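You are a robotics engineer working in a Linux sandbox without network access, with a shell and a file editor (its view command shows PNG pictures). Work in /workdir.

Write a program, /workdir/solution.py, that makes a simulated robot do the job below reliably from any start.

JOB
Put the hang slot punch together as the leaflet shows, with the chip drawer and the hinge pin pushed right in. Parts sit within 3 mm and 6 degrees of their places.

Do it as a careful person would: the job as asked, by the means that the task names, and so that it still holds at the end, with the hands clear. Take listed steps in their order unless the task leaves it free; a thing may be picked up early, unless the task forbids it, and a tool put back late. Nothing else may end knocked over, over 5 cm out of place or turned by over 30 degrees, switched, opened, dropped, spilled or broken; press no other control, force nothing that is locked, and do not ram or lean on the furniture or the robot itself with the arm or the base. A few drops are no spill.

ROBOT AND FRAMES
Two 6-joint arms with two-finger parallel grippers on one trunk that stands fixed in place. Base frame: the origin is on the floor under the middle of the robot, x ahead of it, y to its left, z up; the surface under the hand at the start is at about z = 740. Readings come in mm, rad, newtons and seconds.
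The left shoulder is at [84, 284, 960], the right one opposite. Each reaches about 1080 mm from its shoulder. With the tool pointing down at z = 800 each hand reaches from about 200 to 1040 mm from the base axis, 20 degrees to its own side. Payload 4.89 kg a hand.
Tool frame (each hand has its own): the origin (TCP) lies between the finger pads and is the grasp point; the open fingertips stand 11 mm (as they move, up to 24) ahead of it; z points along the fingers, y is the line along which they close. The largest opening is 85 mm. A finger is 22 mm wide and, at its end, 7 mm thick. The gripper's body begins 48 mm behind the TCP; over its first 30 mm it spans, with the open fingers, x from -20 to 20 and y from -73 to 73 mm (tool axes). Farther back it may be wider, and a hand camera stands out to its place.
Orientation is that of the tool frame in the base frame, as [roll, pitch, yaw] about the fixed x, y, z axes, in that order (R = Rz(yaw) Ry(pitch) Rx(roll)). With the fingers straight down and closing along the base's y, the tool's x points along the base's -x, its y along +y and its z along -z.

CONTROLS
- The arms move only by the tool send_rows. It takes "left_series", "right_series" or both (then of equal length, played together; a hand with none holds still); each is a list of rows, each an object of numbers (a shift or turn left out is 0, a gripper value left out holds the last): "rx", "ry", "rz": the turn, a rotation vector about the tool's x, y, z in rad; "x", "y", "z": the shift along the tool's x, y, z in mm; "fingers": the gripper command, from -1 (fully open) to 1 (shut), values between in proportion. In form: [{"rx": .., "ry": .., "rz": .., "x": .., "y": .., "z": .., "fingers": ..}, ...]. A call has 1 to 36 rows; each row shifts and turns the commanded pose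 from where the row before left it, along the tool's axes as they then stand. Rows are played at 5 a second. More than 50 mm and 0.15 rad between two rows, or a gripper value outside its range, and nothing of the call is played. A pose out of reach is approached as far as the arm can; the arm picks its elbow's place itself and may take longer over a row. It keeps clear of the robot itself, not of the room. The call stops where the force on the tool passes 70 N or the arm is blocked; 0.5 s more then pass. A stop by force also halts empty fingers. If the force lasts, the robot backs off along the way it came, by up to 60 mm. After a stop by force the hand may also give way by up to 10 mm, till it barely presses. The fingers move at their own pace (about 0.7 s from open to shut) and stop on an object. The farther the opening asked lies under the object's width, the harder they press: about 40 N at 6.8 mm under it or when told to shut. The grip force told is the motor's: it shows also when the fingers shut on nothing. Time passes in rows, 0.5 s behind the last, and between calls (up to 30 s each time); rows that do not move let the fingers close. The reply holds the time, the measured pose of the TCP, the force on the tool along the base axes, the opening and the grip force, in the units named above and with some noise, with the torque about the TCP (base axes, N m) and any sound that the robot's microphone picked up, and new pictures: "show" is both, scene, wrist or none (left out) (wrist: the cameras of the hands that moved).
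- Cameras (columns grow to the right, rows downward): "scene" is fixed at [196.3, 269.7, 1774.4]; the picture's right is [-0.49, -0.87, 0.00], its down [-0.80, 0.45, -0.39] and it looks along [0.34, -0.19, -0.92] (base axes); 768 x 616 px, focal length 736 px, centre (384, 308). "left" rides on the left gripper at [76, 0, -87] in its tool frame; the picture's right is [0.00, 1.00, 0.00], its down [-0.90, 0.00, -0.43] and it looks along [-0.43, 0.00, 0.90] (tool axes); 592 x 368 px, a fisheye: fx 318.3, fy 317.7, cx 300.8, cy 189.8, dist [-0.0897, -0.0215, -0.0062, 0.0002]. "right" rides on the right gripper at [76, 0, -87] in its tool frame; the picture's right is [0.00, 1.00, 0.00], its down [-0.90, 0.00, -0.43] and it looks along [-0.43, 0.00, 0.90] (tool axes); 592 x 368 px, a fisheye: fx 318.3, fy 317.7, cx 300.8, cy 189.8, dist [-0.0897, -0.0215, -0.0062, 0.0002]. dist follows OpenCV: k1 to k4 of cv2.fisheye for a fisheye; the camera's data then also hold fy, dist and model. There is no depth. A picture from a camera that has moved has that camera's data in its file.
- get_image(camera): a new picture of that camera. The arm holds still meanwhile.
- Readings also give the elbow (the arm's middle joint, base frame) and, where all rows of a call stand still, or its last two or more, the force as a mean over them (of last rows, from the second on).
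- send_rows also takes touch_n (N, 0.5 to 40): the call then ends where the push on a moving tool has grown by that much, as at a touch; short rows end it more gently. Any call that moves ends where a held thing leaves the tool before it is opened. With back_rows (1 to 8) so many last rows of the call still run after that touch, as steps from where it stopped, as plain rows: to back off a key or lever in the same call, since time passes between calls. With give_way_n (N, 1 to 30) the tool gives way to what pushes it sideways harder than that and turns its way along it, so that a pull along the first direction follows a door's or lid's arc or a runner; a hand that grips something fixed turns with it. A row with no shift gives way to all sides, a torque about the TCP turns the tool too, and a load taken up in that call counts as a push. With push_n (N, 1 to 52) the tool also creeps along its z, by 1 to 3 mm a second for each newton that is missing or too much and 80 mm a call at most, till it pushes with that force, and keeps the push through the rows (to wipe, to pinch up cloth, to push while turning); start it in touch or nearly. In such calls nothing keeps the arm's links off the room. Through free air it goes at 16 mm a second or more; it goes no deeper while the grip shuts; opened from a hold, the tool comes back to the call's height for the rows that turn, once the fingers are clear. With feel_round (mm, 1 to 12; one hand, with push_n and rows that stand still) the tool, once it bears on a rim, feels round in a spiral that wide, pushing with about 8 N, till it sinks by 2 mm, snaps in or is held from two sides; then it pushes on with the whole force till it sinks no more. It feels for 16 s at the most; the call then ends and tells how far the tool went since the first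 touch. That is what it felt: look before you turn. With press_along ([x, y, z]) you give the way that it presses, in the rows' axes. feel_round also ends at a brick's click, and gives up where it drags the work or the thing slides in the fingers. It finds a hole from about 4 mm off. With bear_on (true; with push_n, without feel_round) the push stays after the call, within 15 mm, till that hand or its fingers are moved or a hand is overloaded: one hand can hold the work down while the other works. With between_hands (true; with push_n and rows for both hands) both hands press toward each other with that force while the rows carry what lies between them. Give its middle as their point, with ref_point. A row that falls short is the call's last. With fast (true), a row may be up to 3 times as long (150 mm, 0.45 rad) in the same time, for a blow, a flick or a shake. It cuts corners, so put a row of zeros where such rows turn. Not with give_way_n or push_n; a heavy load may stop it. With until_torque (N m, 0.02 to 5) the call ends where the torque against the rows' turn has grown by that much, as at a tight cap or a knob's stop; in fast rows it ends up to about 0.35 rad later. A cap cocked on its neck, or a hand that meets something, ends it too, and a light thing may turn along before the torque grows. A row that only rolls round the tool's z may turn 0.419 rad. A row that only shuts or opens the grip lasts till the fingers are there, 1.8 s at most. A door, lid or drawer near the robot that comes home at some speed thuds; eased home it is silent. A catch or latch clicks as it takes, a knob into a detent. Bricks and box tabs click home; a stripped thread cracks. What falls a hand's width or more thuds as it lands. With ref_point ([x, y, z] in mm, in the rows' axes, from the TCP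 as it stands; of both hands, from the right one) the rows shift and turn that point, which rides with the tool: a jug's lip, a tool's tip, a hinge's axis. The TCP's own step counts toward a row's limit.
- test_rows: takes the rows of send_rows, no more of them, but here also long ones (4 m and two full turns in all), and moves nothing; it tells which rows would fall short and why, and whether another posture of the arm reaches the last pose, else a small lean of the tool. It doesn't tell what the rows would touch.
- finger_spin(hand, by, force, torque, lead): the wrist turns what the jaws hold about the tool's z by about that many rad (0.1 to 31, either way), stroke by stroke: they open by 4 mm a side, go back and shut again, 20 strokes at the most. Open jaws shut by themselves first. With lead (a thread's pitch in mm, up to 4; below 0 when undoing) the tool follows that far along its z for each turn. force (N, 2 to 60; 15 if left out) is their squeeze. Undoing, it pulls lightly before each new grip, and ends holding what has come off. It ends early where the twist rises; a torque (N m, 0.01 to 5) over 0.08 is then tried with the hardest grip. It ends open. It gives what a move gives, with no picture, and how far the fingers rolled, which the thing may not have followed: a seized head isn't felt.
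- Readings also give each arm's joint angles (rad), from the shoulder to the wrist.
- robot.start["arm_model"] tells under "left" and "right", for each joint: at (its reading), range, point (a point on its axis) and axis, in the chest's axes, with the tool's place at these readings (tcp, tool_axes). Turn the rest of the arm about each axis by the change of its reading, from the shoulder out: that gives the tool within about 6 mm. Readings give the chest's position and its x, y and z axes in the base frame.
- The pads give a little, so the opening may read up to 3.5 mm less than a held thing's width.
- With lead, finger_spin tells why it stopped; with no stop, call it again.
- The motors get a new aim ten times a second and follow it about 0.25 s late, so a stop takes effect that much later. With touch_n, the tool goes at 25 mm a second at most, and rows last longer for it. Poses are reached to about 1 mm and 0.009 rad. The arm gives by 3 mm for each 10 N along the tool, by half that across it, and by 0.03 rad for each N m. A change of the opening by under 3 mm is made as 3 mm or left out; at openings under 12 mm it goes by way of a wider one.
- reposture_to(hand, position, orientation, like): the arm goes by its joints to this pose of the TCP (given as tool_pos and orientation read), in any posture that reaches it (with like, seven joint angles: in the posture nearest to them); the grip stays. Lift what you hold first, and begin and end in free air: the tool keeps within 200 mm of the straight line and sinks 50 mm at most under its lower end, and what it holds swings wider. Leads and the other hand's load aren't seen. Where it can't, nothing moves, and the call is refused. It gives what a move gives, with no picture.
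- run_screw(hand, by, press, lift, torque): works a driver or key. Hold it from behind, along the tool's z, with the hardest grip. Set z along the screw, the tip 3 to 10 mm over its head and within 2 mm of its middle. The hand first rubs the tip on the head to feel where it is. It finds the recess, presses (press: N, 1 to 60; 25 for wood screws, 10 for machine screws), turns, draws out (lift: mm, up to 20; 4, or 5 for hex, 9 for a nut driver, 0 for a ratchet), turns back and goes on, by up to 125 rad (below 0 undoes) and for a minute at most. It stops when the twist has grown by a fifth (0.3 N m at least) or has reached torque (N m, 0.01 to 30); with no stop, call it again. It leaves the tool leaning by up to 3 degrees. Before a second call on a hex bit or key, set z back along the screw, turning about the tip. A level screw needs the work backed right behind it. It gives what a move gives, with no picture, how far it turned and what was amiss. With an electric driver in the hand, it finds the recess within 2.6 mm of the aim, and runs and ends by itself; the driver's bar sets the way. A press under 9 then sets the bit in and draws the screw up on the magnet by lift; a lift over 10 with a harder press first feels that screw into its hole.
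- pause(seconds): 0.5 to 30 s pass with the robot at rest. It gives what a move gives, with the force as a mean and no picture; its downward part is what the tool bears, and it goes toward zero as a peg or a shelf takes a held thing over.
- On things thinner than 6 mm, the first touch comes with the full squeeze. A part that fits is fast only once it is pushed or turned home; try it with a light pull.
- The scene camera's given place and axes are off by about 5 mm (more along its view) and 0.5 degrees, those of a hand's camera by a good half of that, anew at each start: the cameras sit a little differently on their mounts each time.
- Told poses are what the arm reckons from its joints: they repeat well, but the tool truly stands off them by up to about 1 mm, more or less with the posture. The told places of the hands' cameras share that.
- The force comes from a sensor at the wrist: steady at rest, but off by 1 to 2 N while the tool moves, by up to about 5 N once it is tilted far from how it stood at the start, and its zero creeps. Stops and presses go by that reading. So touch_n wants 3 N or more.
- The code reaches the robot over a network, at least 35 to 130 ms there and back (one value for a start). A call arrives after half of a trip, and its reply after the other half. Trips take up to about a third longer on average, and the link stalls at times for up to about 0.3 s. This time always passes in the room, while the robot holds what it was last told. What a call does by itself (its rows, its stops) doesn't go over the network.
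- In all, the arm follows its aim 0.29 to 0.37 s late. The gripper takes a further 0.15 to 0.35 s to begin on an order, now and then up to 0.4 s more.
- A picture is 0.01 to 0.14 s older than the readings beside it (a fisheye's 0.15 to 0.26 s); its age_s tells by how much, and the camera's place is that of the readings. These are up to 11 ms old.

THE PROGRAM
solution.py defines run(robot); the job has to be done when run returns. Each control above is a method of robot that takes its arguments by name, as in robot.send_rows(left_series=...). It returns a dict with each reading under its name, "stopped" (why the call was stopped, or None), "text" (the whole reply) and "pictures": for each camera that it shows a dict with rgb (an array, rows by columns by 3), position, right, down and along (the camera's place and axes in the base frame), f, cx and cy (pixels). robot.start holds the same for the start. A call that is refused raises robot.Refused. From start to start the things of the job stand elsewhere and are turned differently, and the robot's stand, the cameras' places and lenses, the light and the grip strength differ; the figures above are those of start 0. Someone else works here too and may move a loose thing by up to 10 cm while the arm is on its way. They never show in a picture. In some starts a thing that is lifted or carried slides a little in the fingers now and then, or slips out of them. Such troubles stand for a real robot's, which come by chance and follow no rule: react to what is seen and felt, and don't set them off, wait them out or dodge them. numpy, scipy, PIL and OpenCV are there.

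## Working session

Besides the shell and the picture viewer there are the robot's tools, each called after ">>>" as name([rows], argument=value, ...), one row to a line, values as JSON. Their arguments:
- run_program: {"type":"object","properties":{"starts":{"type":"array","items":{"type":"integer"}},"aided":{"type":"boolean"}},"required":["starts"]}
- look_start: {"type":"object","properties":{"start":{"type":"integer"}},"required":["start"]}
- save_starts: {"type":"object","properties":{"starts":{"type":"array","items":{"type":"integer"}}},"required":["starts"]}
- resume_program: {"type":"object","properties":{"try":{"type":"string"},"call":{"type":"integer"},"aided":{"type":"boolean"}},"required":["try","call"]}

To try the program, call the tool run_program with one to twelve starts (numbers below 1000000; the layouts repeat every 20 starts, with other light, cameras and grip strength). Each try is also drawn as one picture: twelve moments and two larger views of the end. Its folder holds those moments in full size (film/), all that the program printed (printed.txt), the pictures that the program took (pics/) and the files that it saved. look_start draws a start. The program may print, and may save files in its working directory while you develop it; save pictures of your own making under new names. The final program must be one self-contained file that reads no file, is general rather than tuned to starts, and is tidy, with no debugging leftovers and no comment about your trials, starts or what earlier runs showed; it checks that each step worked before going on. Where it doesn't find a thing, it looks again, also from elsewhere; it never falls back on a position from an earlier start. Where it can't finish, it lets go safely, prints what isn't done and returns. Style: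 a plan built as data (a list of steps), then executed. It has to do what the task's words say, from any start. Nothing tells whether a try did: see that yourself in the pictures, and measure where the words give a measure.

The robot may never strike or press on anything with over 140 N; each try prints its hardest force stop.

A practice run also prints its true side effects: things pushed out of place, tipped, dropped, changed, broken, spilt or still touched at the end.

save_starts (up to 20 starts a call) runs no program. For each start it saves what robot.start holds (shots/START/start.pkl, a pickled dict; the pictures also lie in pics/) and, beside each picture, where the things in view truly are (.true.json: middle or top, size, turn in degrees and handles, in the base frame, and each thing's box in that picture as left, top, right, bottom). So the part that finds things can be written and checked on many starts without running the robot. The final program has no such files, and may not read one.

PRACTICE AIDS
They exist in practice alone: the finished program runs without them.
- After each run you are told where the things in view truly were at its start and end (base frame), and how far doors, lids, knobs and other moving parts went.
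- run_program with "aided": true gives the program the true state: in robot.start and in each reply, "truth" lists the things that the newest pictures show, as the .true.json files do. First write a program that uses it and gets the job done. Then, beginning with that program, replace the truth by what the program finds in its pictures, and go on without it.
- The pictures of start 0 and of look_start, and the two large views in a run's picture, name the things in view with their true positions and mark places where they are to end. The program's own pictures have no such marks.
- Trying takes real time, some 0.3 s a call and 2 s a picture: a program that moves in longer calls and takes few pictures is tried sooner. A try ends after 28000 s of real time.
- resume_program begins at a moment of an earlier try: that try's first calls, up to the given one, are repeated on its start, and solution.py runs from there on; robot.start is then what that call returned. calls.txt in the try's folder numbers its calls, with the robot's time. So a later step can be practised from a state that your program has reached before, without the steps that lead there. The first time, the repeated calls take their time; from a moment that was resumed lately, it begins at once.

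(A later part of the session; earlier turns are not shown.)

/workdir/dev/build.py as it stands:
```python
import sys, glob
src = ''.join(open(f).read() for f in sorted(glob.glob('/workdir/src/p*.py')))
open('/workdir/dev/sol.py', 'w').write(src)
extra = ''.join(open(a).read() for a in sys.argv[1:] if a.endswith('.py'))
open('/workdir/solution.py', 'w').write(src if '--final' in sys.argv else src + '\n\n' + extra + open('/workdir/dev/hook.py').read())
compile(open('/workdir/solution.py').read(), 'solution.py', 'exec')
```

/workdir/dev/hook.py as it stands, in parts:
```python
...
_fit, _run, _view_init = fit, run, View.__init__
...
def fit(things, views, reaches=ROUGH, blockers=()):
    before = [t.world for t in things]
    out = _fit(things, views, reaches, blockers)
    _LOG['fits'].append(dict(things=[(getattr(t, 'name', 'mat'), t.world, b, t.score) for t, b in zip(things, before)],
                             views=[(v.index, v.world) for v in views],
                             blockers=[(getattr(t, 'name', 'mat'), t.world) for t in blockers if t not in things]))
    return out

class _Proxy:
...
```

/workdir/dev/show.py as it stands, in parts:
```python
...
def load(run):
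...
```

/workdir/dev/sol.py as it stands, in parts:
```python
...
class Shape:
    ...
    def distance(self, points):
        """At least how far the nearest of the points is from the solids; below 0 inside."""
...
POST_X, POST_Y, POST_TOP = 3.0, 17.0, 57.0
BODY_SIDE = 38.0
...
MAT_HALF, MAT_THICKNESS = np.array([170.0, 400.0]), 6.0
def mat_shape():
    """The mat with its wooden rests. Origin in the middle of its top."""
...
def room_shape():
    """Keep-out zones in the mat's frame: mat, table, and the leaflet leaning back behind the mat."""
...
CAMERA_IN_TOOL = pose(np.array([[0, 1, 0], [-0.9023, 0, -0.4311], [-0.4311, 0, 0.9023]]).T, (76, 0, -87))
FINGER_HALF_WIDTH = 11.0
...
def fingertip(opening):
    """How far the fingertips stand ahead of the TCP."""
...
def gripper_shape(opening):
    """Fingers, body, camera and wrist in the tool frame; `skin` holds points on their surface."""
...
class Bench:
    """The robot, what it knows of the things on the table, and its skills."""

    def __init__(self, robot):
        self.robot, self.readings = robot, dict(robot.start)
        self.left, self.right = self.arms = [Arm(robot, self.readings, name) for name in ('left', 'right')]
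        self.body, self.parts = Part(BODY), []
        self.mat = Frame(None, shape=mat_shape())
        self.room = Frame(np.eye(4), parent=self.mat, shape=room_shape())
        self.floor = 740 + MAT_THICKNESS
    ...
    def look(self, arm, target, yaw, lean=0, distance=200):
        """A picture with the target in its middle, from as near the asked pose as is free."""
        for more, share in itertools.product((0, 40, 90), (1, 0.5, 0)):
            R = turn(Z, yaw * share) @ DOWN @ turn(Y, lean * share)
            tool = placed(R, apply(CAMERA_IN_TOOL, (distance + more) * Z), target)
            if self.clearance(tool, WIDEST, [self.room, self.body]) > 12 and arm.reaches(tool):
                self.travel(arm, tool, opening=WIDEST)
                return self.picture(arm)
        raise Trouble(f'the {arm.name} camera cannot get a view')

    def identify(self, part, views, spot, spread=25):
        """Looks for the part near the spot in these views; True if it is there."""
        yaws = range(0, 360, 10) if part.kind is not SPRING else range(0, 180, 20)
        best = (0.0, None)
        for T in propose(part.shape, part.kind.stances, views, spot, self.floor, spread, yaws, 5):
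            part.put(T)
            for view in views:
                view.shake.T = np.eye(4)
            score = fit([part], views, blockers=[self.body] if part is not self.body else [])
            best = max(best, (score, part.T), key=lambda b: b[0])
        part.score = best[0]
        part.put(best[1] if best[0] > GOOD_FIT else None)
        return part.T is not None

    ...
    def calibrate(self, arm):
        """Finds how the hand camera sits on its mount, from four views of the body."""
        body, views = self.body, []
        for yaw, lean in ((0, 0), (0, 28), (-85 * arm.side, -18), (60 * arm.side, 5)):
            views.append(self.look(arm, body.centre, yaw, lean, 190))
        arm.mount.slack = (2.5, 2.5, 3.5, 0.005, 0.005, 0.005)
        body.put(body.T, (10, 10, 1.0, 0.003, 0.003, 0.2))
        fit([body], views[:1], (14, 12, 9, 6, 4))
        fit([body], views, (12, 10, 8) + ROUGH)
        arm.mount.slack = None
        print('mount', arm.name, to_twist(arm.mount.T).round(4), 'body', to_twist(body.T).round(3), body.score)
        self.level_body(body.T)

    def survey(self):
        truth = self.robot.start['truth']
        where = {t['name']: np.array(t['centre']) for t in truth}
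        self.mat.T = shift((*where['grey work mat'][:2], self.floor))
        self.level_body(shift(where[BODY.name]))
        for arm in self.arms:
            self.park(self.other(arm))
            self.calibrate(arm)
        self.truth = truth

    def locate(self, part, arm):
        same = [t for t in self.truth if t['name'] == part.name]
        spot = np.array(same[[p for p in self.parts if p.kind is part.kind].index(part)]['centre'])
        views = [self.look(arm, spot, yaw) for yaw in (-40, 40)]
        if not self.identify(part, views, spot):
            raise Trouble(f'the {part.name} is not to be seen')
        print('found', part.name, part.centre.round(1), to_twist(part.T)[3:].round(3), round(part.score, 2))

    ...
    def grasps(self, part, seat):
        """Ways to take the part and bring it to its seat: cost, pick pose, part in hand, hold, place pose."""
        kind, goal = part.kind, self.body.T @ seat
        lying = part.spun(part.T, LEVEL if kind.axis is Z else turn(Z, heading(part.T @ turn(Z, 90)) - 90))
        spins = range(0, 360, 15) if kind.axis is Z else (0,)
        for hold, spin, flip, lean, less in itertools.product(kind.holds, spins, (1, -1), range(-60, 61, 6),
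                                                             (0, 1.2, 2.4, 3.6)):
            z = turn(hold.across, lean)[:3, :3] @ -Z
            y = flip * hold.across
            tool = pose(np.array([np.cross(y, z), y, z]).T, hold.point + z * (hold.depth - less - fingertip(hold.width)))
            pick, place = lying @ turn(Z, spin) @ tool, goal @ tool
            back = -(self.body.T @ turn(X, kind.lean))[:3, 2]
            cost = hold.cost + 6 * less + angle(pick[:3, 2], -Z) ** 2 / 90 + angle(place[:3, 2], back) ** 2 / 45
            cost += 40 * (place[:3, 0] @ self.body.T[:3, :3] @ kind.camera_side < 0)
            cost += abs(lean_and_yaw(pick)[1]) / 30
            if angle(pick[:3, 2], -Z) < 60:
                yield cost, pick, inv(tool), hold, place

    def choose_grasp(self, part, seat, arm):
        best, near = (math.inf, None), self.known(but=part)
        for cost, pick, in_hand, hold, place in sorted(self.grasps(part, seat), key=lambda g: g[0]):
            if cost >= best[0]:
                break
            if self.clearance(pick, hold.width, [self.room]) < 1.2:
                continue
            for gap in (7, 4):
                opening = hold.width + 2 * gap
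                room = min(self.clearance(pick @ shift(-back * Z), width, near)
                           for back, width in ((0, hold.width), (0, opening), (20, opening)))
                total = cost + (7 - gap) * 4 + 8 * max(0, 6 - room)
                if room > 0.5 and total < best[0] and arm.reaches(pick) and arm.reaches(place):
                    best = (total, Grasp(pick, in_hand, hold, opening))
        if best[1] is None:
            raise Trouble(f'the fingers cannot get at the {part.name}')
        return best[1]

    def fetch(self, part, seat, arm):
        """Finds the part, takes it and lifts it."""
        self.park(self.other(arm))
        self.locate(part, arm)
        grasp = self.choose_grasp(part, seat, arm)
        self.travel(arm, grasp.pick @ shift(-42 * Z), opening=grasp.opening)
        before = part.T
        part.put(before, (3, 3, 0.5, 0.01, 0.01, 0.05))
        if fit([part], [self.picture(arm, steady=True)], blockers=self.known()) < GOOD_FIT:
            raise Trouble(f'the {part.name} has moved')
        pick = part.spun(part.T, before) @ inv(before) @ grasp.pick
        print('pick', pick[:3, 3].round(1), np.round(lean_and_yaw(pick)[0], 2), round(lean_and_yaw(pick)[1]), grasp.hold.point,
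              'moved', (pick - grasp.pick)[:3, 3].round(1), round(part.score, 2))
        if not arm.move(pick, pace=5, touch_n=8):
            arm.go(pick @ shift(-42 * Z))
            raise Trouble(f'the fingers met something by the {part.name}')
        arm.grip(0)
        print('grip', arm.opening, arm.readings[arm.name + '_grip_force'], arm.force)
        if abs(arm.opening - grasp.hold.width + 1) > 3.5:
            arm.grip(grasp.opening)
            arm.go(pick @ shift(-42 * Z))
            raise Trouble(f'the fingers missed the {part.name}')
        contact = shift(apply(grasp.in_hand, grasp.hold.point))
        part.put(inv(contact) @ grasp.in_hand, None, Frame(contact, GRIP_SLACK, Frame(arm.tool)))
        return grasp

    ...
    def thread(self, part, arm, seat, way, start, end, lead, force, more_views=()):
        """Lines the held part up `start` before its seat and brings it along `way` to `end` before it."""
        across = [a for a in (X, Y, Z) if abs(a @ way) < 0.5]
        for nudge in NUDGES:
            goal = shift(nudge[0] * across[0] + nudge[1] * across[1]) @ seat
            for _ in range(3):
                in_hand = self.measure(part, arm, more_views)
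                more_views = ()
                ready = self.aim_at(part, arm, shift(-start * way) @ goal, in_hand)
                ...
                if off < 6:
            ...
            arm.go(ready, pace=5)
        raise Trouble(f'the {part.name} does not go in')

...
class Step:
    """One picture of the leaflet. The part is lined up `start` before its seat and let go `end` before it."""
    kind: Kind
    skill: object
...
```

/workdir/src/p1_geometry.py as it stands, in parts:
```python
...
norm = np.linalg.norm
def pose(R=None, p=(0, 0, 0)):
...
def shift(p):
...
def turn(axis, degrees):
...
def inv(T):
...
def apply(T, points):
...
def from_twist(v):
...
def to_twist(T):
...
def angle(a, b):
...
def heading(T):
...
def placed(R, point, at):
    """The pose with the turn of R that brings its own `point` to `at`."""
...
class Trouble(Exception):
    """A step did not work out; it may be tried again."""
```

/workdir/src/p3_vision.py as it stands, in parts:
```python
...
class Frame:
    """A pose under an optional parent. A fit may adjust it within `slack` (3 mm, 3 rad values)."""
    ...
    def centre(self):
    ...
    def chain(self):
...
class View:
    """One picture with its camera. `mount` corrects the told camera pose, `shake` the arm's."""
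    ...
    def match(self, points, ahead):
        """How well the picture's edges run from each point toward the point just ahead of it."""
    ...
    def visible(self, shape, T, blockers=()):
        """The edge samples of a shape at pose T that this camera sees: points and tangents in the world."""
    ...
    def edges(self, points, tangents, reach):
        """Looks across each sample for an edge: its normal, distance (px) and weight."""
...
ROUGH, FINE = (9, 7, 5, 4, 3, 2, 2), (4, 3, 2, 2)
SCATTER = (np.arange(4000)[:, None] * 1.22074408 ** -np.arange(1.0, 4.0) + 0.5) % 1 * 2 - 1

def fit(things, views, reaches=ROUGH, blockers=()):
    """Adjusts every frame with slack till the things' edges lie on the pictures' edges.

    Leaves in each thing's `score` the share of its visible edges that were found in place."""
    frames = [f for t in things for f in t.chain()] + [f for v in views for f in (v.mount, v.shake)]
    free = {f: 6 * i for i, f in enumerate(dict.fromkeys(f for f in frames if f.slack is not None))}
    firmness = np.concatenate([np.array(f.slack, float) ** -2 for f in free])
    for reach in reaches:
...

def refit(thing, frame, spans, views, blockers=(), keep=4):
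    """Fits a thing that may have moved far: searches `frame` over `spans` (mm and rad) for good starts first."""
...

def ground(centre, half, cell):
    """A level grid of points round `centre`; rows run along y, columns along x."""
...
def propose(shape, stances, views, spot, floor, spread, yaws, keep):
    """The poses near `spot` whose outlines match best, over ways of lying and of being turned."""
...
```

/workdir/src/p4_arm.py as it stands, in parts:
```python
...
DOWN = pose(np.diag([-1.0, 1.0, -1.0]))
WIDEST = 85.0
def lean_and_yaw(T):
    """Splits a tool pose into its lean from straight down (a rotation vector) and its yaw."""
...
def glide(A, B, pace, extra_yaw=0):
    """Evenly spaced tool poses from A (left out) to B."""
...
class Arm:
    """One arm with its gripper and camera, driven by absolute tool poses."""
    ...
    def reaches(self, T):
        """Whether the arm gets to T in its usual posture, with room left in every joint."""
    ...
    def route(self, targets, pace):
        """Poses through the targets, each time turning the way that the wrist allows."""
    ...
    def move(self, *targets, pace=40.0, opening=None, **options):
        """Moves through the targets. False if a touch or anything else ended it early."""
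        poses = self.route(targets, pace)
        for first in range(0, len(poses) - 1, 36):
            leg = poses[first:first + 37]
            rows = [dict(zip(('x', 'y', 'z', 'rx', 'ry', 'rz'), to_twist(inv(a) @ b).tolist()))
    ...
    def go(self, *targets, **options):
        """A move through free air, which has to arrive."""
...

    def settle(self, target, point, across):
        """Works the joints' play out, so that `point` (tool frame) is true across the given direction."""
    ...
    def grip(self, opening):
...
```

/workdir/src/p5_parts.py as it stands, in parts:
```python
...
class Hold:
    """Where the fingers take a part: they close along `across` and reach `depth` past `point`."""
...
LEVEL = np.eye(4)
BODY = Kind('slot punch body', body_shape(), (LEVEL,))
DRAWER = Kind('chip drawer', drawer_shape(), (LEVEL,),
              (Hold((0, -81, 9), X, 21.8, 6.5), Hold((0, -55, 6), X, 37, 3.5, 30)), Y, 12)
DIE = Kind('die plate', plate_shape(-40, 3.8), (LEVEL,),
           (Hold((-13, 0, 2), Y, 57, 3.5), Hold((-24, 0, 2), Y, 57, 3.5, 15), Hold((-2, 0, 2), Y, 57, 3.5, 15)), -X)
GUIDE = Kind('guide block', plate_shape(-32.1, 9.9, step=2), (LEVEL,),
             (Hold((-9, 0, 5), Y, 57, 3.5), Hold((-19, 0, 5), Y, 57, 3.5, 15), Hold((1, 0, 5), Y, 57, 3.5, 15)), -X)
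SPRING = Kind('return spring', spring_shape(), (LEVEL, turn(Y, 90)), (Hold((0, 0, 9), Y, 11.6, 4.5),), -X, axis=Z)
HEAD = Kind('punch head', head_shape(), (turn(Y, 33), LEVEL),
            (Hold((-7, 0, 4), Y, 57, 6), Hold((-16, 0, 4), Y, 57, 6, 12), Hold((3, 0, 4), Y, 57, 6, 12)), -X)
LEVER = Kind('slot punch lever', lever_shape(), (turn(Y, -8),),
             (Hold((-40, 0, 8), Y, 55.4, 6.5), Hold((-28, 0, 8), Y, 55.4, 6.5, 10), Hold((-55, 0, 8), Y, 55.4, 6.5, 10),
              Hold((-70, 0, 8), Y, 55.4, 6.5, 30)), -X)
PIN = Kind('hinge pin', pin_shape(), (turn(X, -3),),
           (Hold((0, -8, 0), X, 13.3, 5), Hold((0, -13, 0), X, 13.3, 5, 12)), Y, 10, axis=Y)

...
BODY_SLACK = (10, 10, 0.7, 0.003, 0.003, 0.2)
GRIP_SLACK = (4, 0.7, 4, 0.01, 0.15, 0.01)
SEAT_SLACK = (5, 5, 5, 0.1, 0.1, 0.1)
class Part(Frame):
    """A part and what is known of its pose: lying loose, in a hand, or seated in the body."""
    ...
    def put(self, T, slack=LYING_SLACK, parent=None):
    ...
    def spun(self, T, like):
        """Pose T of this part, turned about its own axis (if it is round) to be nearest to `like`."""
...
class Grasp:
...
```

```bash
cd /workdir && python3 - <<'E'
p='src/p3_vision.py'; s=open(p).read()
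a=s.index('def fit(things'); b=s.index('    firmness = ')
s=s[:a]+'''def free_frames(things, views):
    frames = [f for t in things for f in t.chain()] + [f for v in views for f in (v.mount, v.shake)]
    return [f for f in dict.fromkeys(frames) if f.slack is not None]


def fit(things, views, reaches=ROUGH, blockers=()):
    """Adjusts every frame with slack till the things' edges lie on the pictures' edges.

    Leaves in each thing's `score` the share of its visible edges that were found in place."""
    free = {f: 6 * i for i, f in enumerate(free_frames(things, views))}
'''+s[b:]
a=s.index('def refit('); b=s.index('def ground(')
s=s[:a]+'''def best_fit(thing, frame, starts, views, reaches, blockers=()):
    """Fits the thing from several start poses of `frame`, and keeps the best."""
    frames, results = free_frames([thing], views), []
    fresh = [f.T for f in frames]
    for start in starts:
        for f, T in zip(frames, fresh):
            f.T = T
        frame.T = frame.prior = start
        results.append((fit([thing], views, reaches, blockers), thing.seen, start, [f.T for f in frames]))
    thing.score, thing.seen, frame.prior, poses = max(results, key=lambda r: r[0], default=(0, 0, frame.prior, fresh))
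    for f, T in zip(frames, poses):
        f.T = T
    return thing.score


def refit(thing, frame, spans, views, blockers=(), keep=3):
    """Fits a thing that may have moved: first searches `frame` over three `spans` (mm or rad) for good starts."""
    before, spans = frame.world, np.array(spans, float)
    twists = np.zeros((len(SCATTER), 6))
    twists[:, spans > 0] = SCATTER * spans[spans > 0]
    turns, total = Rotation.from_rotvec(twists[:, 3:]).as_matrix().transpose(0, 2, 1), np.zeros(len(twists))
    for view in views:
        others = [b for b in (*blockers, *view.grippers) if b is not thing]
        points, tangents = view.visible(thing.shape, thing.world, others)
        every = 1 + len(points) // 120
        if len(points):
            total += view.match(*(apply(before, apply(inv(before), p[::every]) @ turns + twists[:, None, :3])
                                  for p in (points, points + 0.1 * tangents))).sum(1)
    starts, lever = [np.zeros(6)], np.r_[1, 1, 1, [thing.shape.radius] * 3]
    for twist in twists[np.argsort(-total)[:200]]:
        if len(starts) <= keep and all(norm((twist - other) * lever) > 2.5 for other in starts):
            starts.append(twist)
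    return best_fit(thing, frame, [frame.prior @ from_twist(t) for t in starts], views, (5,) + FINE, blockers)


'''+s[b:]
s=s.replace("""    before, spans = frame.world, np.array(spans, float)
""","""    frame.T = frame.prior
    before, spans = frame.world, np.array(spans, float)
""")
open(p,'w').write(s)

p='src/p4_arm.py'; s=open(p).read()
s=s.replace("""        poses = self.route(targets, pace)
""","""        poses = self.route(targets, pace)
        poses.append(poses[-1])
""")
open(p,'w').write(s)

p='src/p5_parts.py'; s=open(p).read()
s=s.replace("(Hold((0, -8, 0), X, 13.3, 5), Hold((0, -13, 0), X, 13.3, 5, 12))","(Hold((0, -10, 0), X, 13.3, 5), Hold((0, -16, 0), X, 13.3, 5, 12))")
open(p,'w').write(s)
E
cat > src/p7_job.py <<'E'
# --------------------------------------------------------------------------------- the bench

TRAVEL_HEIGHT = 84.0    # above the mat: clear of the finished punch
GOOD_FIT = 0.4
NUDGES = ((0, 0), (0, 0), (0.8, 0), (-0.8, 0), (0, 0.8), (0, -0.8), (1.6, 0), (-1.6, 0), (0, 1.6), (0, -1.6))


class Bench:
    """The robot, what it knows of the things on the table, and its skills."""

    def __init__(self, robot):
        self.robot, self.readings = robot, dict(robot.start)
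        self.left, self.right = self.arms = [Arm(robot, self.readings, name) for name in ('left', 'right')]
        self.body, self.parts = Part(BODY), []
        self.mat = Frame(None, shape=mat_shape())
        self.room = Frame(np.eye(4), parent=self.mat, shape=room_shape())
        self.floor = 740 + MAT_THICKNESS

    def known(self, but=None):
        return [t for t in (self.body, self.mat, *self.parts) if t.T is not None and t is not but]

    def other(self, arm):
        return self.right if arm is self.left else self.left

    # ---- moving about

    def clearance(self, tool, opening, things):
        skin = apply(tool, gripper_shape(round(opening)).skin)
        return min(t.shape.distance(apply(inv(t.world), skin)) for t in things)

    def travel(self, arm, target, load=None, opening=None):
        """Up, across above everything on the mat and away from the leaflet, and down to the target."""
        points = gripper_shape(0 if load is None else round(arm.opening)).skin
        if load is not None:
            points = np.vstack([points, apply(load.parent.T @ load.T, load.shape.corners)])
        hang = max(-(points @ T[2, :3]).min() for T in [arm.aim, *glide(arm.aim, target, 100)])
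        height = self.floor + TRAVEL_HEIGHT + hang
        start, end = (shift(max(0, height - T[2, 3]) * Z) @ T for T in (arm.aim, target))
        if start[2, 3] > end[2, 3] + 100:
            end = shift((start[2, 3] - end[2, 3]) * Z) @ end
        via = []
        if angle(start[:3, 0], end[:3, 0]) > 30:
            via = [shift(min(0, self.mat.T[0, 3] + 60 - T[0, 3]) * X) @ T for T in (start, end)]
        arm.go(start, *via, end, target, pace=45 if load is None else 28, opening=opening)

    def park(self, arm):
        spot = (430, self.mat.T[1, 3] + arm.side * 370, self.floor + 300)
        if norm(arm.aim[:3, 3] - spot) > 5:
            self.travel(arm, shift(spot) @ DOWN)

    # ---- looking

    def picture(self, arm, steady=False):
        view = View(self.robot.get_image(camera=arm.name)['pictures'][arm.name], arm.mount,
                    [a.gripper for a in self.arms])
        if steady:
            view.shake.slack = None
        return view

    def face(self, arm, target, yaw, lean=0, distance=200):
        """Points the hand camera at the target, from as near the asked pose as is free."""
        ways = itertools.product((0, 30, 60, 100, 150), (1, 0.6, 0), (0, 20, -20, 45, -45, 90, -90))
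        for more, share, veer in sorted(ways, key=lambda w: w[0] + 150 * (1 - w[1]) + 1.5 * abs(w[2])):
            R = turn(Z, yaw + veer) @ DOWN @ turn(Y, lean * share)
            tool = placed(R, apply(CAMERA_IN_TOOL, (distance + more) * Z), target)
            if (self.clearance(tool, WIDEST, [self.room, self.body]) > 15
                    and self.clearance(tool, WIDEST, [self.other(arm).gripper]) > 35 and arm.reaches(tool)):
                return self.travel(arm, tool, opening=WIDEST)
        raise Trouble(f'the {arm.name} camera cannot get a view')

    def look(self, arm, *where):
        self.face(arm, *where)
        return self.picture(arm)

    def identify(self, part, views, spot, spread=25):
        """Looks for the part near the spot in these views; True if it is there."""
        yaws = range(0, 360, 10) if part.kind is not SPRING else range(0, 180, 20)
        starts = propose(part.shape, part.kind.stances, views, spot, self.floor, spread, yaws, 5)
        part.put(LEVEL)
        best_fit(part, part, starts, views, ROUGH, [self.body])
        part.put(part.T if part.score > GOOD_FIT else None)
        return part.T is not None

    def level_body(self, T):
        self.body.put(placed(turn(Z, heading(T)), (0, 0, 0), (*T[:2, 3], self.floor)), BODY_SLACK)

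    def track_body(self, views):
        self.level_body(self.body.T)
        return refit(self.body, self.body, (14, 14, 0, 0, 0, 0.14), views, self.known())

    def calibrate(self, arm):
        """Finds how the hand camera sits on its mount, from four views of the body."""
        body, views = self.body, []
        for yaw, lean in ((0, 0), (0, 28), (-85 * arm.side, -18), (60 * arm.side, 5)):
            views.append(self.look(arm, body.centre, yaw, lean, 190))
        self.track_body(views[:1])
        arm.mount.slack = (2.5, 2.5, 3.5, 0.005, 0.005, 0.005)
        body.put(body.T, (10, 10, 1.0, 0.003, 0.003, 0.2))
        fit([body], views, (12, 10, 8) + ROUGH)
        arm.mount.slack = None
        print('mount', arm.name, to_twist(arm.mount.T).round(4), 'body', to_twist(body.T).round(3), body.score)
        self.level_body(body.T)

    def survey(self):
        truth = self.robot.start['truth']
        where = {t['name']: np.array(t['centre']) for t in truth}
        self.mat.T = shift((*where['grey work mat'][:2], self.floor))
        self.level_body(shift(where[BODY.name]))
        for arm in self.arms:
            self.park(self.other(arm))
            self.calibrate(arm)
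        self.truth = truth

    def locate(self, part, arm):
        same = [t for t in self.truth if t['name'] == part.name]
        spot = np.array(same[[p for p in self.parts if p.kind is part.kind].index(part)]['centre'])
        views = [self.look(arm, spot, yaw) for yaw in (-40, 40)]
        if not self.identify(part, views, spot):
            raise Trouble(f'the {part.name} is not to be seen')
        print('found', part.name, part.centre.round(1), to_twist(part.T)[3:].round(3), round(part.score, 2))

    # ---- taking a part

    def grasps(self, part, seat):
        """Ways to take the part and bring it to its seat: cost, pick pose, part in hand, hold, place pose."""
        kind, goal = part.kind, self.body.T @ seat
        lying = part.spun(part.T, LEVEL if kind.axis is Z else turn(Z, heading(part.T @ turn(Z, 90)) - 90))
        spins = range(0, 360, 15) if kind.axis is Z else (0,)
        for hold, spin, flip, lean, less in itertools.product(kind.holds, spins, (1, -1), range(-60, 61, 6),
                                                             (0, 1.2, 2.4, 3.6)):
            z = turn(hold.across, lean)[:3, :3] @ -Z
            y = flip * hold.across
            tool = pose(np.array([np.cross(y, z), y, z]).T, hold.point + z * (hold.depth - less - fingertip(hold.width)))
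            pick, place = lying @ turn(Z, spin) @ tool, goal @ tool
            back = -(self.body.T @ turn(X, kind.lean))[:3, 2]
            cost = hold.cost + 6 * less + angle(pick[:3, 2], -Z) ** 2 / 90 + angle(place[:3, 2], back) ** 2 / 45
            cost += 40 * (place[:3, 0] @ self.body.T[:3, :3] @ kind.camera_side < 0)
            cost += abs(lean_and_yaw(pick)[1]) / 30
            if angle(pick[:3, 2], -Z) < 60:
                yield cost, pick, inv(tool), hold, place

    def choose_grasp(self, part, seat, arm):
        best, near = (math.inf, None), self.known(but=part)
        for cost, pick, in_hand, hold, place in sorted(self.grasps(part, seat), key=lambda g: g[0]):
            if cost >= best[0]:
                break
            if self.clearance(pick, hold.width, [self.room]) < 1.2:
                continue
            for gap in (7, 4):
                opening = hold.width + 2 * gap
                room = min(self.clearance(pick @ shift(-back * Z), width, near)
                           for back, width in ((0, hold.width), (0, opening), (20, opening), (42, opening)))
                total = cost + (7 - gap) * 4 + 8 * max(0, 6 - room)
                if room > 0.5 and total < best[0] and arm.reaches(pick) and arm.reaches(place):
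                    best = (total, Grasp(pick, in_hand, hold, opening))
        if best[1] is None:
            raise Trouble(f'the fingers cannot get at the {part.name}')
        return best[1]

    def fetch(self, part, seat, arm):
        """Finds the part and takes it."""
        self.park(self.other(arm))
        self.locate(part, arm)
        grasp = self.choose_grasp(part, seat, arm)
        self.travel(arm, grasp.pick @ shift(-42 * Z), opening=grasp.opening)
        before = part.T
        part.put(before, (3, 3, 0.5, 0.01, 0.01, 0.05))
        if fit([part], [self.picture(arm, steady=True)], blockers=self.known()) < GOOD_FIT:
            raise Trouble(f'the {part.name} has moved')
        moved = part.spun(part.T, before) @ inv(before)
        pick = moved @ grasp.pick
        print('pick', pick[:3, 3].round(1), np.round(lean_and_yaw(pick)[0], 2), round(lean_and_yaw(pick)[1]), grasp.hold.point,
              'moved', (pick - grasp.pick)[:3, 3].round(1), round(part.score, 2))
        if not arm.move(pick, pace=5, touch_n=8):
            arm.go(pick @ shift(-42 * Z))
            raise Trouble(f'the fingers met something by the {part.name}')
        arm.settle(pick, (0, 0, 0))
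        arm.grip(0)
        print('grip', arm.opening, arm.readings[arm.name + '_grip_force'], arm.force, to_twist(inv(pick) @ arm.tool).round(3))
        if abs(arm.opening - grasp.hold.width + 1) > 3.5:
            arm.grip(grasp.opening)
            arm.go(pick @ shift(-42 * Z))
            raise Trouble(f'the fingers missed the {part.name}')
        contact = shift(apply(grasp.in_hand, grasp.hold.point))
        part.put(inv(contact) @ grasp.in_hand, None, Frame(contact, GRIP_SLACK, Frame(arm.tool)))
        return grasp

    # ---- fitting a part

    def measure(self, part, arm, watcher=None):
        """Measures the held part and the body together; gives the part's pose in the tool frame."""
        contact = part.parent
        contact.parent.T, contact.prior = arm.tool, contact.T
        views = [self.picture(arm, steady=True)]
        if watcher:
            views.append(self.picture(watcher))
            views[1].shake.slack = (1.5, 1.5, 1.5, 0.003, 0.003, 0.003)
        self.track_body(views)
        was = contact.T
        refit(part, contact, (6, 0, 6, 0, 0.15, 0), views, self.known())
        fit([part, self.body], views, FINE, self.known())
        print('  measure', part.name, round(part.score, 2), 'slip', to_twist(inv(was) @ contact.T).round(3),
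              'body', round(self.body.score, 2), to_twist(self.body.T).round(3))
        return contact.T @ part.T

    def line_up(self, part, arm, goal, lead, way, watcher=None):
        """Brings the held part to `goal` (body frame), looking again after every large correction."""
        for _ in range(4):
            in_hand = self.measure(part, arm, watcher)
            ready = part.spun(self.body.T @ goal, arm.aim @ in_hand) @ inv(in_hand)
            off = to_twist(inv(arm.tool @ in_hand) @ ready @ in_hand)
            arm.settle(ready, apply(in_hand, lead), self.body.T[:3, :3] @ way)
            print('  off', off.round(3), 'left', to_twist(inv(ready @ in_hand) @ arm.tool @ in_hand).round(3))
            if norm(off * (1, 1, 1, 60, 60, 60)) < 3:
                return

    def advance(self, arm, way, length, force):
        """Moves along a direction of the body till a touch; gives how far it got."""
        direction, start = self.body.T[:3, :3] @ way, arm.tool[:3, 3]
        arm.move(shift(length * direction) @ arm.aim, pace=2, touch_n=force)
        print('  went', round((arm.tool[:3, 3] - start) @ direction, 1), 'of', length, 'force', arm.force, self.other(arm).force, bool(arm.readings['stopped']))
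        return (arm.tool[:3, 3] - start) @ direction

    def release(self, part, arm, seat):
        arm.grip(arm.opening + 10)
        arm.go(arm.aim @ shift(-45 * Z), pace=15)
        part.put(seat, SEAT_SLACK, self.body)

    def inspect(self, part, arm, seat, yaw=0):
        views = [self.look(arm, apply(self.body.T @ seat, part.shape.centre), yaw, -10, 210)]
        part.put(seat, SEAT_SLACK, self.body)
        self.track_body(views)
        fit([part, self.body], views, blockers=self.known())
        print('  inspect', part.name, round(part.score, 2), to_twist(inv(seat) @ part.T).round(3), round(self.body.score, 2), to_twist(self.body.T).round(3))

    def lower_in(self, step, part):
        arm = self.left if part.kind is not LEVER else self.right
        grasp = self.fetch(part, step.seat, arm)
        self.travel(arm, self.body.T @ shift((step.start + 8) * Z) @ step.seat @ inv(grasp.in_hand), part)
        for dx, dy in NUDGES:
            self.line_up(part, arm, shift((dx, dy, step.start)) @ step.seat, step.lead, Z)
            ready = arm.aim
            if self.advance(arm, -Z, step.start + 2, 7) > step.start - 3:
                break
            arm.go(ready, pace=5)
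        else:
            raise Trouble(f'the {part.name} does not go in')
        self.release(part, arm, step.seat)
        self.inspect(part, arm, step.seat)

    def back_body(self, seat, height):
        """Sets the left fingertips by the body's far side, in line with the push."""
        R = self.body.T @ turn(X, -22) @ turn(Z, -90) @ DOWN
        at = apply(self.body.T, (seat[0, 3], BODY_SIDE + 0.7, max(height, 15)))
        tool = placed(R, (-FINGER_HALF_WIDTH, 0, fingertip(10)), at)
        self.travel(self.left, shift(self.body.T[:3, 1] * 12) @ tool, opening=10)
        self.left.move(tool, pace=3, touch_n=6)

    def slide_in(self, step, part):
        arm, seat = self.right, step.seat
        grasp = self.fetch(part, seat, arm)
        self.travel(arm, self.body.T @ shift((0, -step.start - 4, 6)) @ seat @ inv(grasp.in_hand), part)
        height = 60 if part.kind is PIN else 10
        for dx, dz in NUDGES:
            self.face(self.left, apply(self.body.T, (seat[0, 3], -BODY_SIDE - 10, height)), heading(self.body.T) - 45, -28, 220)
            self.line_up(part, arm, shift((dx, -step.start, dz + 0.6 * (part.kind is DRAWER))) @ seat, step.lead, Y, self.left)
            ready = arm.aim
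            self.back_body(seat, height)
            if self.advance(arm, Y, step.start - step.end, 10) > step.start - 25:
                break
            arm.go(ready, pace=5)
            self.left.go(shift(15 * self.body.T[:3, 1]) @ self.left.aim, pace=5)
        else:
            raise Trouble(f'the {part.name} does not go in')
        self.release(part, arm, seat)
        butt = part.shape.corners[:, 1].min()
        R = self.body.T @ turn(X, 15) @ turn(Z, 90) @ DOWN
        home = placed(R, (-FINGER_HALF_WIDTH, 0, fingertip(0)), apply(self.body.T, (seat[0, 3], seat[1, 3] + butt, height)))
        way = self.body.T[:3, 1]
        self.travel(arm, shift(-32 * way) @ home, opening=0)
        for force in (5, 6, 7, 7, 7):
            arm.move(shift(14 * way) @ home, pace=1.5, touch_n=force)
            print('  push', ((arm.tool[:3, 3] - home[:3, 3]) @ way).round(1), arm.force, self.left.force, self.left.tool[:3, 3])
        arm.go(shift(-20 * way) @ home, pace=5)
        self.left.go(shift(15 * way) @ self.left.aim, pace=5)
        self.park(self.left)
        self.inspect(part, arm, seat, 60)


# ---------------------------------------------------------------------------------- the plan

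@dataclass(frozen=True, eq=False)
class Step:
    """One picture of the leaflet. The part is lined up `start` before its seat and let go `end` before it."""
    kind: Kind
    skill: object
    seat: np.ndarray
    start: float
    end: float
    lead: tuple = (0, 0, 0)     # the point of the part that goes in first


PLAN = [
    Step(DRAWER, Bench.slide_in, shift((-20.1, 30, 2.0)), 80, 6),
    Step(DIE, Bench.lower_in, shift((POST_X, 0, 20)), 41, 1.5),
    Step(GUIDE, Bench.lower_in, shift((POST_X, 0, 24)), 37, 0),
    Step(SPRING, Bench.lower_in, shift((POST_X, -POST_Y, 34)), 27, 0.5),
    Step(SPRING, Bench.lower_in, shift((POST_X, POST_Y, 34)), 27, 0.5),
    Step(HEAD, Bench.lower_in, shift((POST_X, 0, 50)), 12, 0),
    Step(LEVER, Bench.lower_in, shift((45, 0, 60)), 24, 0),
    Step(PIN, Bench.slide_in, shift((45, -BODY_SIDE, 60)), 88, 7, (0, 76, 0)),
]


def run(robot):
    bench = Bench(robot)
    bench.parts = [Part(step.kind) for step in PLAN]
    bench.survey()
    for step, part in zip(PLAN, bench.parts):
        print('==', part.name, bench.readings['t'])
        step.skill(bench, step, part)
    for arm in bench.arms:
        bench.park(arm)
E
python3 - <<'E'
p='/workdir/src/p4_arm.py'; s=open(p).read()
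s=s.replace("def settle(self, target, point, across):","def settle(self, target, point, across=np.zeros(3)):")
open(p,'w').write(s)
p='/workdir/dev/hook.py'; s=open(p).read()
s=s.replace("""def fit(things, views, reaches=ROUGH, blockers=()):
    before = [t.world for t in things]
    out = _fit(things, views, reaches, blockers)
    _LOG""","""_best_fit = best_fit
_DEPTH = [0]
def best_fit(thing, frame, starts, views, reaches, blockers=()):
    before = [thing.world]
    _DEPTH[0] += 1
    out = _best_fit(thing, frame, starts, views, reaches, blockers)
    _DEPTH[0] -= 1
    _note([thing], before, views, blockers)
    return out

def fit(things, views, reaches=ROUGH, blockers=()):
    before = [t.world for t in things]
    out = _fit(things, views, reaches, blockers)
    if not _DEPTH[0]:
        _note(things, before, views, blockers)
    return out

def _note(things, before, views, blockers):
    _LOG""").replace("""for t in blockers if t not in things]))
    return out
""","""for t in blockers if t not in things]))
""")
open(p,'w').write(s)
E
python3 dev/build.py
```

```text
(no output)
```

>>> run_program(starts=[13], aided=true)

```text
start 13: the program ran to its end; ended at 415 s after 240 calls; force stops 0; side effects: none; picture: runs/007_start13/film.png
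truly, at the start (base frame, mm): chip drawer middle [584.0, -304.0, 754.0], turned -6.0 degrees; die plate middle [444.0, 154.0, 756.0], turned -90.0 degrees; guide block middle [558.0, 154.0, 757.0], turned -90.0 degrees; return spring middle [650.0, 261.0, 754.0], turned -63.0 degrees; return spring middle [447.0, 213.0, 754.0], turned -101.0 degrees; punch head middle [544.0, 342.0, 754.0], turned -123.0 degrees; slot punch lever middle [412.0, -64.0, 753.0], turned 83.0 degrees; hinge pin middle [426.0, -421.0, 749.0], turned 169.0 degrees; punch leaflet middle [823.0, -100.0, 873.0], turned -90.0 degrees; slot punch body middle [574.0, -16.0, 781.0], turned -90.0 degrees; grey work mat middle [532.0, -16.0, 755.0], turned -90.0 degrees
truly, at the end (base frame, mm): chip drawer middle [552.0, -23.0, 756.0], turned -92.0 degrees; die plate middle [562.0, -12.0, 768.0], turned -91.0 degrees; guide block middle [566.0, -12.0, 775.0], turned -91.0 degrees; return spring middle [565.0, -29.0, 788.0], turned -72.0 degrees; return spring middle [518.0, 206.0, 754.0], turned -105.0 degrees; punch head middle [544.0, 342.0, 754.0], turned -123.0 degrees; slot punch lever middle [412.0, -64.0, 753.0], turned 83.0 degrees; hinge pin middle [426.0, -421.0, 749.0], turned 169.0 degrees; grey work mat middle [532.0, -16.0, 755.0], turned -90.0 degrees; slot punch body middle [572.0, -12.0, 781.0], turned -92.0 degrees
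 0.579 -0.274  0.    -0.015 -0.   ] body 0.72 [572.284 -11.326 746.415  -0.001  -0.     -0.031]
  off [-0.258  0.368 -0.506 -0.002  0.019 -0.001] left [ 0.144  0.168 -0.81   0.006 -0.002  0.   ]
  went 11.3 of 29 force [-0.1 -0.1  1.2] [ 0.1 -0.4  0. ] True
  measure return spring 0.67 slip [-2.193 -0.266  2.995 -0.     0.041 -0.   ] body 0.78 [572.399 -11.846 746.45    0.     -0.001  -0.033]
  off [-0.317  0.267  3.403 -0.005 -0.039 -0.001] left [ 0.235  0.173 -0.106  0.003 -0.004  0.   ]
  measure return spring 0.65 slip [ 0.129  0.285 -0.233  0.    -0.005  0.   ] body 0.77 [572.248 -11.609 746.743   0.     -0.001  -0.032]
  off [-0.289 -0.229  0.164 -0.003  0.009 -0.   ] left [-0.314  0.158 -0.14   0.006 -0.001  0.002]
  went 15.0 of 29 force [-0.4  0.   1.3] [ 0.1 -0.3  0.1] True
  measure return spring 0.62 slip [ 0.022  0.112 -0.039  0.    -0.002  0.   ] body 0.76 [572.374 -11.676 746.519  -0.     -0.     -0.032]
  off [-3.13   0.029  0.499 -0.006  0.003 -0.002] left [ 0.432 -0.122 -0.388  0.006 -0.003  0.002]
  measure return spring 0.63 slip [-1.257 -0.536  0.316 -0.001 -0.129 -0.   ] body 0.71 [572.06  -11.672 746.324  -0.001  -0.     -0.032]
  off [-3.086  0.676  0.845 -0.007  0.132 -0.002] left [-0.045  0.145 -0.606  0.    -0.003  0.   ]
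  measure return spring 0.57 slip [ 0.904  0.133 -1.703 -0.001 -0.048  0.   ] body 0.78 [572.431 -11.651 746.639   0.001  -0.     -0.031]
  off [ 0.875 -0.397 -0.872  0.001  0.051 -0.   ] left [-0.276 -0.114 -0.463  0.004 -0.002 -0.   ]
  measure return spring 0.67 slip [ 0.752 -0.057 -1.416 -0.001 -0.047  0.   ] body 0.8 [572.426 -11.572 746.642   0.     -0.     -0.031]
  off [ 0.553  0.314 -0.97  -0.006  0.049  0.   ] left [-0.5    0.253 -0.045  0.     0.    -0.001]
  went 28.9 of 29 force [-0.7 -0.1  0.7] [-0.3 -0.1  0.2] False
  inspect return spring 0.31 [-0.296  0.319 -0.43  -0.002 -0.011  0.001] 0.79 [572.141 -11.864 746.389  -0.     -0.001  -0.033]
== return spring 399.8
found return spring [448.3 213.4 753.7] [0.001 0.139 1.735] 0.52
Traceback (most recent call last):
  File "solution.py", line 1186, in run
    _run(_Proxy(robot))
    ~~~~^^^^^^^^^^^^^^^
  File "solution.py", line 1120, in run
    step.skill(bench, step, part)
    ~~~~~~~~~~^^^^^^^^^^^^^^^^^^^
  File "solution.py", line 1037, in lower_in
    grasp = self.fetch(part, step.seat, arm)
  File "solution.py", line 968, in fetch
    raise Trouble(f'the {part.name} has moved')
<run_path>.Trouble: the return spring has moved

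cpu 38 pictures 52
```

```bash
cd /workdir; cat runs/007_start13/printed.txt | cut -c1-250 | head -90
```

```text
mount left [-1.4235 -2.1745 -0.2983  0.0008  0.0023 -0.0002] body [574.396 -16.023 746.624  -0.     -0.001   0.001] 0.7906922371004261
mount right [ 0.0006 -0.0479  0.2209  0.0001  0.0028  0.0001] body [574.098 -14.905 746.407   0.002  -0.001  -0.003] 0.73060702201086
== chip drawer 43.7
found chip drawer [ 584.2 -303.1  754.5] [ 0.    -0.007  1.465] 0.83
pick [ 625.  -307.3  773.2] [0.02 0.09 0.  ] -6 (0, -81, 9) moved [-0.1  0.3  0.6] 0.81
grip 22.1 24.6 [0.8 0.3 0.6] [-0.263  0.25  -1.042  0.004 -0.003  0.001]
  measure chip drawer 0.76 slip [ 1.447  0.425  1.296 -0.002  0.015 -0.011] body 0.72 [574.244 -15.308 746.686  -0.      0.001   0.002]
  off [ 0.422  1.801 -5.748 -0.017  0.003 -0.01 ] left [ 0.154 -0.354  0.187 -0.     0.004  0.002]
  measure chip drawer 0.77 slip [ 0.384  0.019 -0.061 -0.002 -0.004  0.001] body 0.71 [574.288 -15.096 746.437  -0.      0.      0.002]
  off [-0.247  0.222 -0.254  0.004 -0.002 -0.001] left [ 0.647 -0.422  0.354 -0.004  0.002  0.001]
  went 74.3 of 74 force [-3.1 -0.4  0.2] [-0.9  0.5  0.1] False
  push 0.2 [-0.1 -0.3  0. ] [-0.2  1.8 -0.1] [554.   42.4 779.7]
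  push 1.1 [ 0.  -1.2  0.1] [-0.6  2.3 -0.6] [554.1  43.6 779.8]
  push 1.9 [ 0.2 -0.4  0.7] [-0.6  2.4 -0.2] [553.9  44.1 779.8]
  push 2.6 [ 0.  -1.2 -0.1] [-0.3  2.2 -0.1] [554.2  45.  779.7]
  push 3.9 [ 0.5 -0.8 -0.1] [-0.4  2.2  0.1] [554.4  46.  779.7]
  inspect chip drawer 0.76 [ 0.906  0.436 -1.834  0.004  0.022  0.   ] 0.66 [574.624 -10.854 746.336   0.001  -0.     -0.008]
== die plate 136.9
found die plate [444.7 155.  756.1] [ 0.009 -0.008  0.004] 0.62
pick [444.8 154.1 772. ] [ 0. -0.  0.] 0 (-13, 0, 2) moved [ 0.1 -0.8 -0.1] 0.8
grip 56.8 24.5 [-0.3  0.4  1.3] [-0.25   0.34   0.154  0.005 -0.005  0.001]
  measure die plate 0.75 slip [ 0.498  0.18  -0.17  -0.006 -0.003  0.004] body 0.83 [575.2   -11.408 746.589   0.001  -0.001  -0.003]
  off [ 0.972 -0.42  -7.67  -0.004  0.004  0.008] left [ 0.261 -0.135 -0.059 -0.005 -0.002  0.003]
  measure die plate 0.67 slip [ 0.081  0.138 -0.039 -0.005  0.003 -0.002] body 0.77 [575.086 -11.513 746.594   0.001  -0.002  -0.004]
  off [-0.331 -0.128  0.063  0.    -0.002 -0.005] left [ 0.23   0.129 -0.163 -0.     0.002  0.005]
  went 39.3 of 43 force [-0.2  0.1  1.1] [0.  0.4 0.5] True
  inspect die plate 0.8 [ 0.994 -0.141 -1.717  0.003  0.006  0.009] 0.81 [574.946 -11.326 746.413   0.     -0.002  -0.005]
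== guide block 192.0
found guide block [560.4 153.3 752.8] [-0.06  -0.082 -0.015] 0.55
pick [560.1 154.8 770. ] [-0.06 -0.07  0.  ] -2 (-9, 0, 5) moved [1.1 0.4 0.2] 0.54
grip 57.1 24.7 [0.1 0.5 0.7] [ 0.092 -0.181 -0.45  -0.006 -0.001 -0.005]
  measure guide block 0.78 slip [ 2.773  0.117 -4.227 -0.016  0.061  0.01 ] body 0.86 [574.818 -11.482 746.658   0.001  -0.001  -0.003]
  off [  3.173   0.344 -10.527  -0.015  -0.057   0.001] left [ 0.244 -0.24  -0.954 -0.     0.001  0.006]
  measure guide block 0.82 slip [-0.104  0.217 -0.31  -0.007  0.003 -0.003] body 0.83 [574.916 -11.326 746.65    0.001  -0.002  -0.003]
  off [-0.296  0.126  0.663 -0.006 -0.005 -0.009] left [ 0.493  0.181 -0.666  0.006  0.005  0.009]
  went 36.1 of 39 force [-0.7  0.5  0.6] [-0.5 -0.1  0.3] True
  inspect guide block 0.78 [ 0.091 -0.163 -0.105 -0.     0.     0.016] 0.74 [575.43  -11.951 746.445   0.001  -0.001  -0.001]
== return spring 239.9
found return spring [651.1 261.3 754.7] [0.058 0.101 1.115] 0.51
pick [653.4 261.3 775.4] [-0.01  0.11  0.  ] 0 (0, 0, 9) moved [-0.1 -0.  -0.1] 0.52
grip 11.2 25.1 [-0.9  0.   0.7] [-0.434  0.369  0.086 -0.004  0.004 -0.006]
  measure return spring 0.52 slip [-2.163 -0.491  3.298 -0.     0.038  0.   ] body 0.77 [575.247 -12.038 746.898   0.001  -0.001   0.001]
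  off [-2.535  1.618 -3.636 -0.008 -0.047 -0.006] left [ 0.122 -0.289  0.087  0.006  0.009  0.007]
  measure return spring 0.52 slip [-0.958 -0.139  1.4    0.001 -0.024 -0.   ] body 0.76 [575.407 -11.963 746.523   0.001  -0.001   0.002]
  off [-1.049  0.507  0.958 -0.005  0.017 -0.007] left [-0.332 -0.1   -0.328  0.005  0.007  0.007]
  went 9.4 of 29 force [-0.3  0.   1.6] [ 0.4 -0.1  0.1] True
  measure return spring 0.63 slip [ 1.315  0.17  -4.995 -0.     0.03   0.   ] body 0.72 [575.439 -12.003 746.623   0.001  -0.001   0.001]
  off [ 1.472  0.082 -4.832 -0.005 -0.038 -0.007] left [-0.14  -0.315 -0.056  0.005  0.008  0.007]
  measure return spring 0.46 slip [-0.241  0.1    0.718 -0.001  0.013  0.   ] body 0.77 [575.322 -12.034 746.524   0.     -0.001   0.001]
  off [-0.119  0.209  0.679 -0.006 -0.021 -0.007] left [-0.387  0.111 -0.843  0.003  0.007  0.007]
  went 16.2 of 29 force [ 2.5 -0.9 -0.1] [ 0.2 -0.1  0.3] True
  measure return spring 0.5 slip [-2.281  0.007 -1.908 -0.     0.114  0.   ] body 0.78 [573.23  -11.686 746.652   0.     -0.001  -0.024]
  off [ 1.476 -1.303 -1.392 -0.005 -0.126  0.   ] left [-0.757 -0.628 -0.257  0.008  0.009  0.   ]
  measure return spring 0.54 slip [ 1.059  0.169  5.098 -0.    -0.111 -0.   ] body 0.74 [572.952 -11.51  746.712  -0.001  -0.001  -0.024]
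  off [ 1.121  0.729  5.291 -0.01   0.102 -0.   ] left [ 0.267  0.331  0.009  0.004  0.01  -0.001]
  measure return spring 0.65 slip [-0.502 -0.297  0.853  0.    -0.028 -0.   ] body 0.76 [573.085 -11.737 746.639   0.     -0.001  -0.025]
  off [-0.847 -0.337  0.77  -0.003  0.019  0.001] left [ 0.539  0.173 -0.063  0.004  0.009 -0.001]
  went 18.4 of 29 force [ 3.2 -0.1 -0.5] [ 0.3 -0.3  0. ] True
  measure return spring 0.58 slip [-0.452  0.002  0.746  0.     0.005  0.   ] body 0.77 [572.285 -11.718 746.385   0.     -0.     -0.031]
  off [-2.772 -0.156 -0.59  -0.003 -0.012 -0.001] left [-0.321  0.056  0.658  0.003  0.012  0.001]
  went 10.7 of 29 force [-0.5  0.5  2.1] [ 0.3 -0.3  0.3] True
  measure return spring 0.62 slip [-0.062 -0.185  0.074  0.    -0.005 -0.   ] body 0.79 [572.263 -11.863 746.571   0.     -0.001  -0.032]
  off [-1.42   1.133  0.47  -0.001  0.002 -0.001] left [ 0.121  0.568  0.032  0.001 -0.002  0.001]
  went 10.2 of 29 force [-0.3  0.3  1.6] [ 0.  -0.2  0.4] True
  measure return spring 0.55 slip [-1.63   0.29   2.285 -0.     0.05   0.   ] body 0.72 [572.25  -11.634 746.652   0.     -0.001  -0.032]
  off [-1.031 -2.313  2.783 -0.001 -0.048 -0.001] left [ 0.266 -0.58   0.011  0.001 -0.004  0.001]
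  measure return spring 0.54 slip [ 0.066  0.579 -0.274  0.    -0.015 -0.   ] body 0.72 [572.284 -11.326 746.415  -0.001  -0.     -0.031]
  off [-0.258  0.368 -0.506 -0.002  0.019 -0.001] left [ 0.144  0.168 -0.81   0.006 -0.002  0.   ]
  went 11.3 of 29 force [-0.1 -0.1  1.2] [ 0.1 -0.4  0. ] True
  measure return spring 0.67 slip [-2.193 -0.266  2.995 -0.     0.041 -0.   ] body 0.78 [572.399 -11.846 746.45    0.     -0.001  -0.033]
  off [-0.317  0.267  3.403 -0.005 -0.039 -0.001] left [ 0.235  0.173 -0.106  0.003 -0.004  0.   ]
  measure return spring 0.65 slip [ 0.129  0.285 -0.233  0.    -0.005  0.   ] body 0.77 [572.248 -11.609 746.743   0.     -0.001  -0.032]
  off [-0.289 -0.229  0.164 -0.003  0.009 -0.   ] left [-0.314  0.158 -0.14   0.006 -0.001  0.002]
  went 15.0 of 29 force [-0.4  0.   1.3] [ 0.1 -0.3  0.1] True
  measure return spring 0.62 slip [ 0.022  0.112 -0.039  0.    -0.002  0.   ] body 0.76 [572.374 -11.676 746.519  -0.     -0.     -0.032]
  off [-3.13   0.029  0.499 -0.006  0.003 -0.002] left [ 0.432 -0.122 -0.388  0.006 -0.003  0.002]
  measure return spring 0.63 slip [-1.257 -0.536  0.316 -0.001 -0.129 -0.   ] body 0.71 [572.06  -11.672 746.324  -0.001  -0.     -0.032]
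  off [-3.086  0.676  0.845 -0.007  0.132 -0.002] left [-0.045  0.145 -0.606  0.    -0.003  0.   ]
  measure return spring 0.57 slip [ 0.904  0.133 -1.703 -0.001 -0.048  0.   ] body 0.78 [572.431 -11.651 746.639   0.001  -0.     -0.031]
  off [ 0.875 -0.397 -0.872  0.001  0.051 -0.   ] left [-0.276 -0.114 -0.463  0.004 -0.002 -0.   ]
  measure return spring 0.67 slip [ 0.752 -0.057 -1.416 -0.001 -0.047  0.   ] body 0.8 [572.426 -11.572 746.642   0.     -0.     -0.031]
  off [ 0.553  0.314 -0.97  -0.006  0.049  0.   ] left [-0.5    0.253 -0.045  0.     0.    -0.001]
  went 28.9 of 29 force [-0.7 -0.1  0.7] [-0.3 -0.1  0.2] False
  inspect return spring 0.31 [-0.296  0.319 -0.43  -0.002 -0.011  0.001] 0.79 [572.141 -11.864 746.389  -0.     -0.001  -0.033]
== return spring 399.8
found return spring [448.3 213.4 753.7] [0.001 0.139 1.735] 0.52
Traceback (most recent call last):
  File "solution.py", line 1186, in run
    _run(_Proxy(robot))
    ~~~~^^^^^^^^^^^^^^^
```

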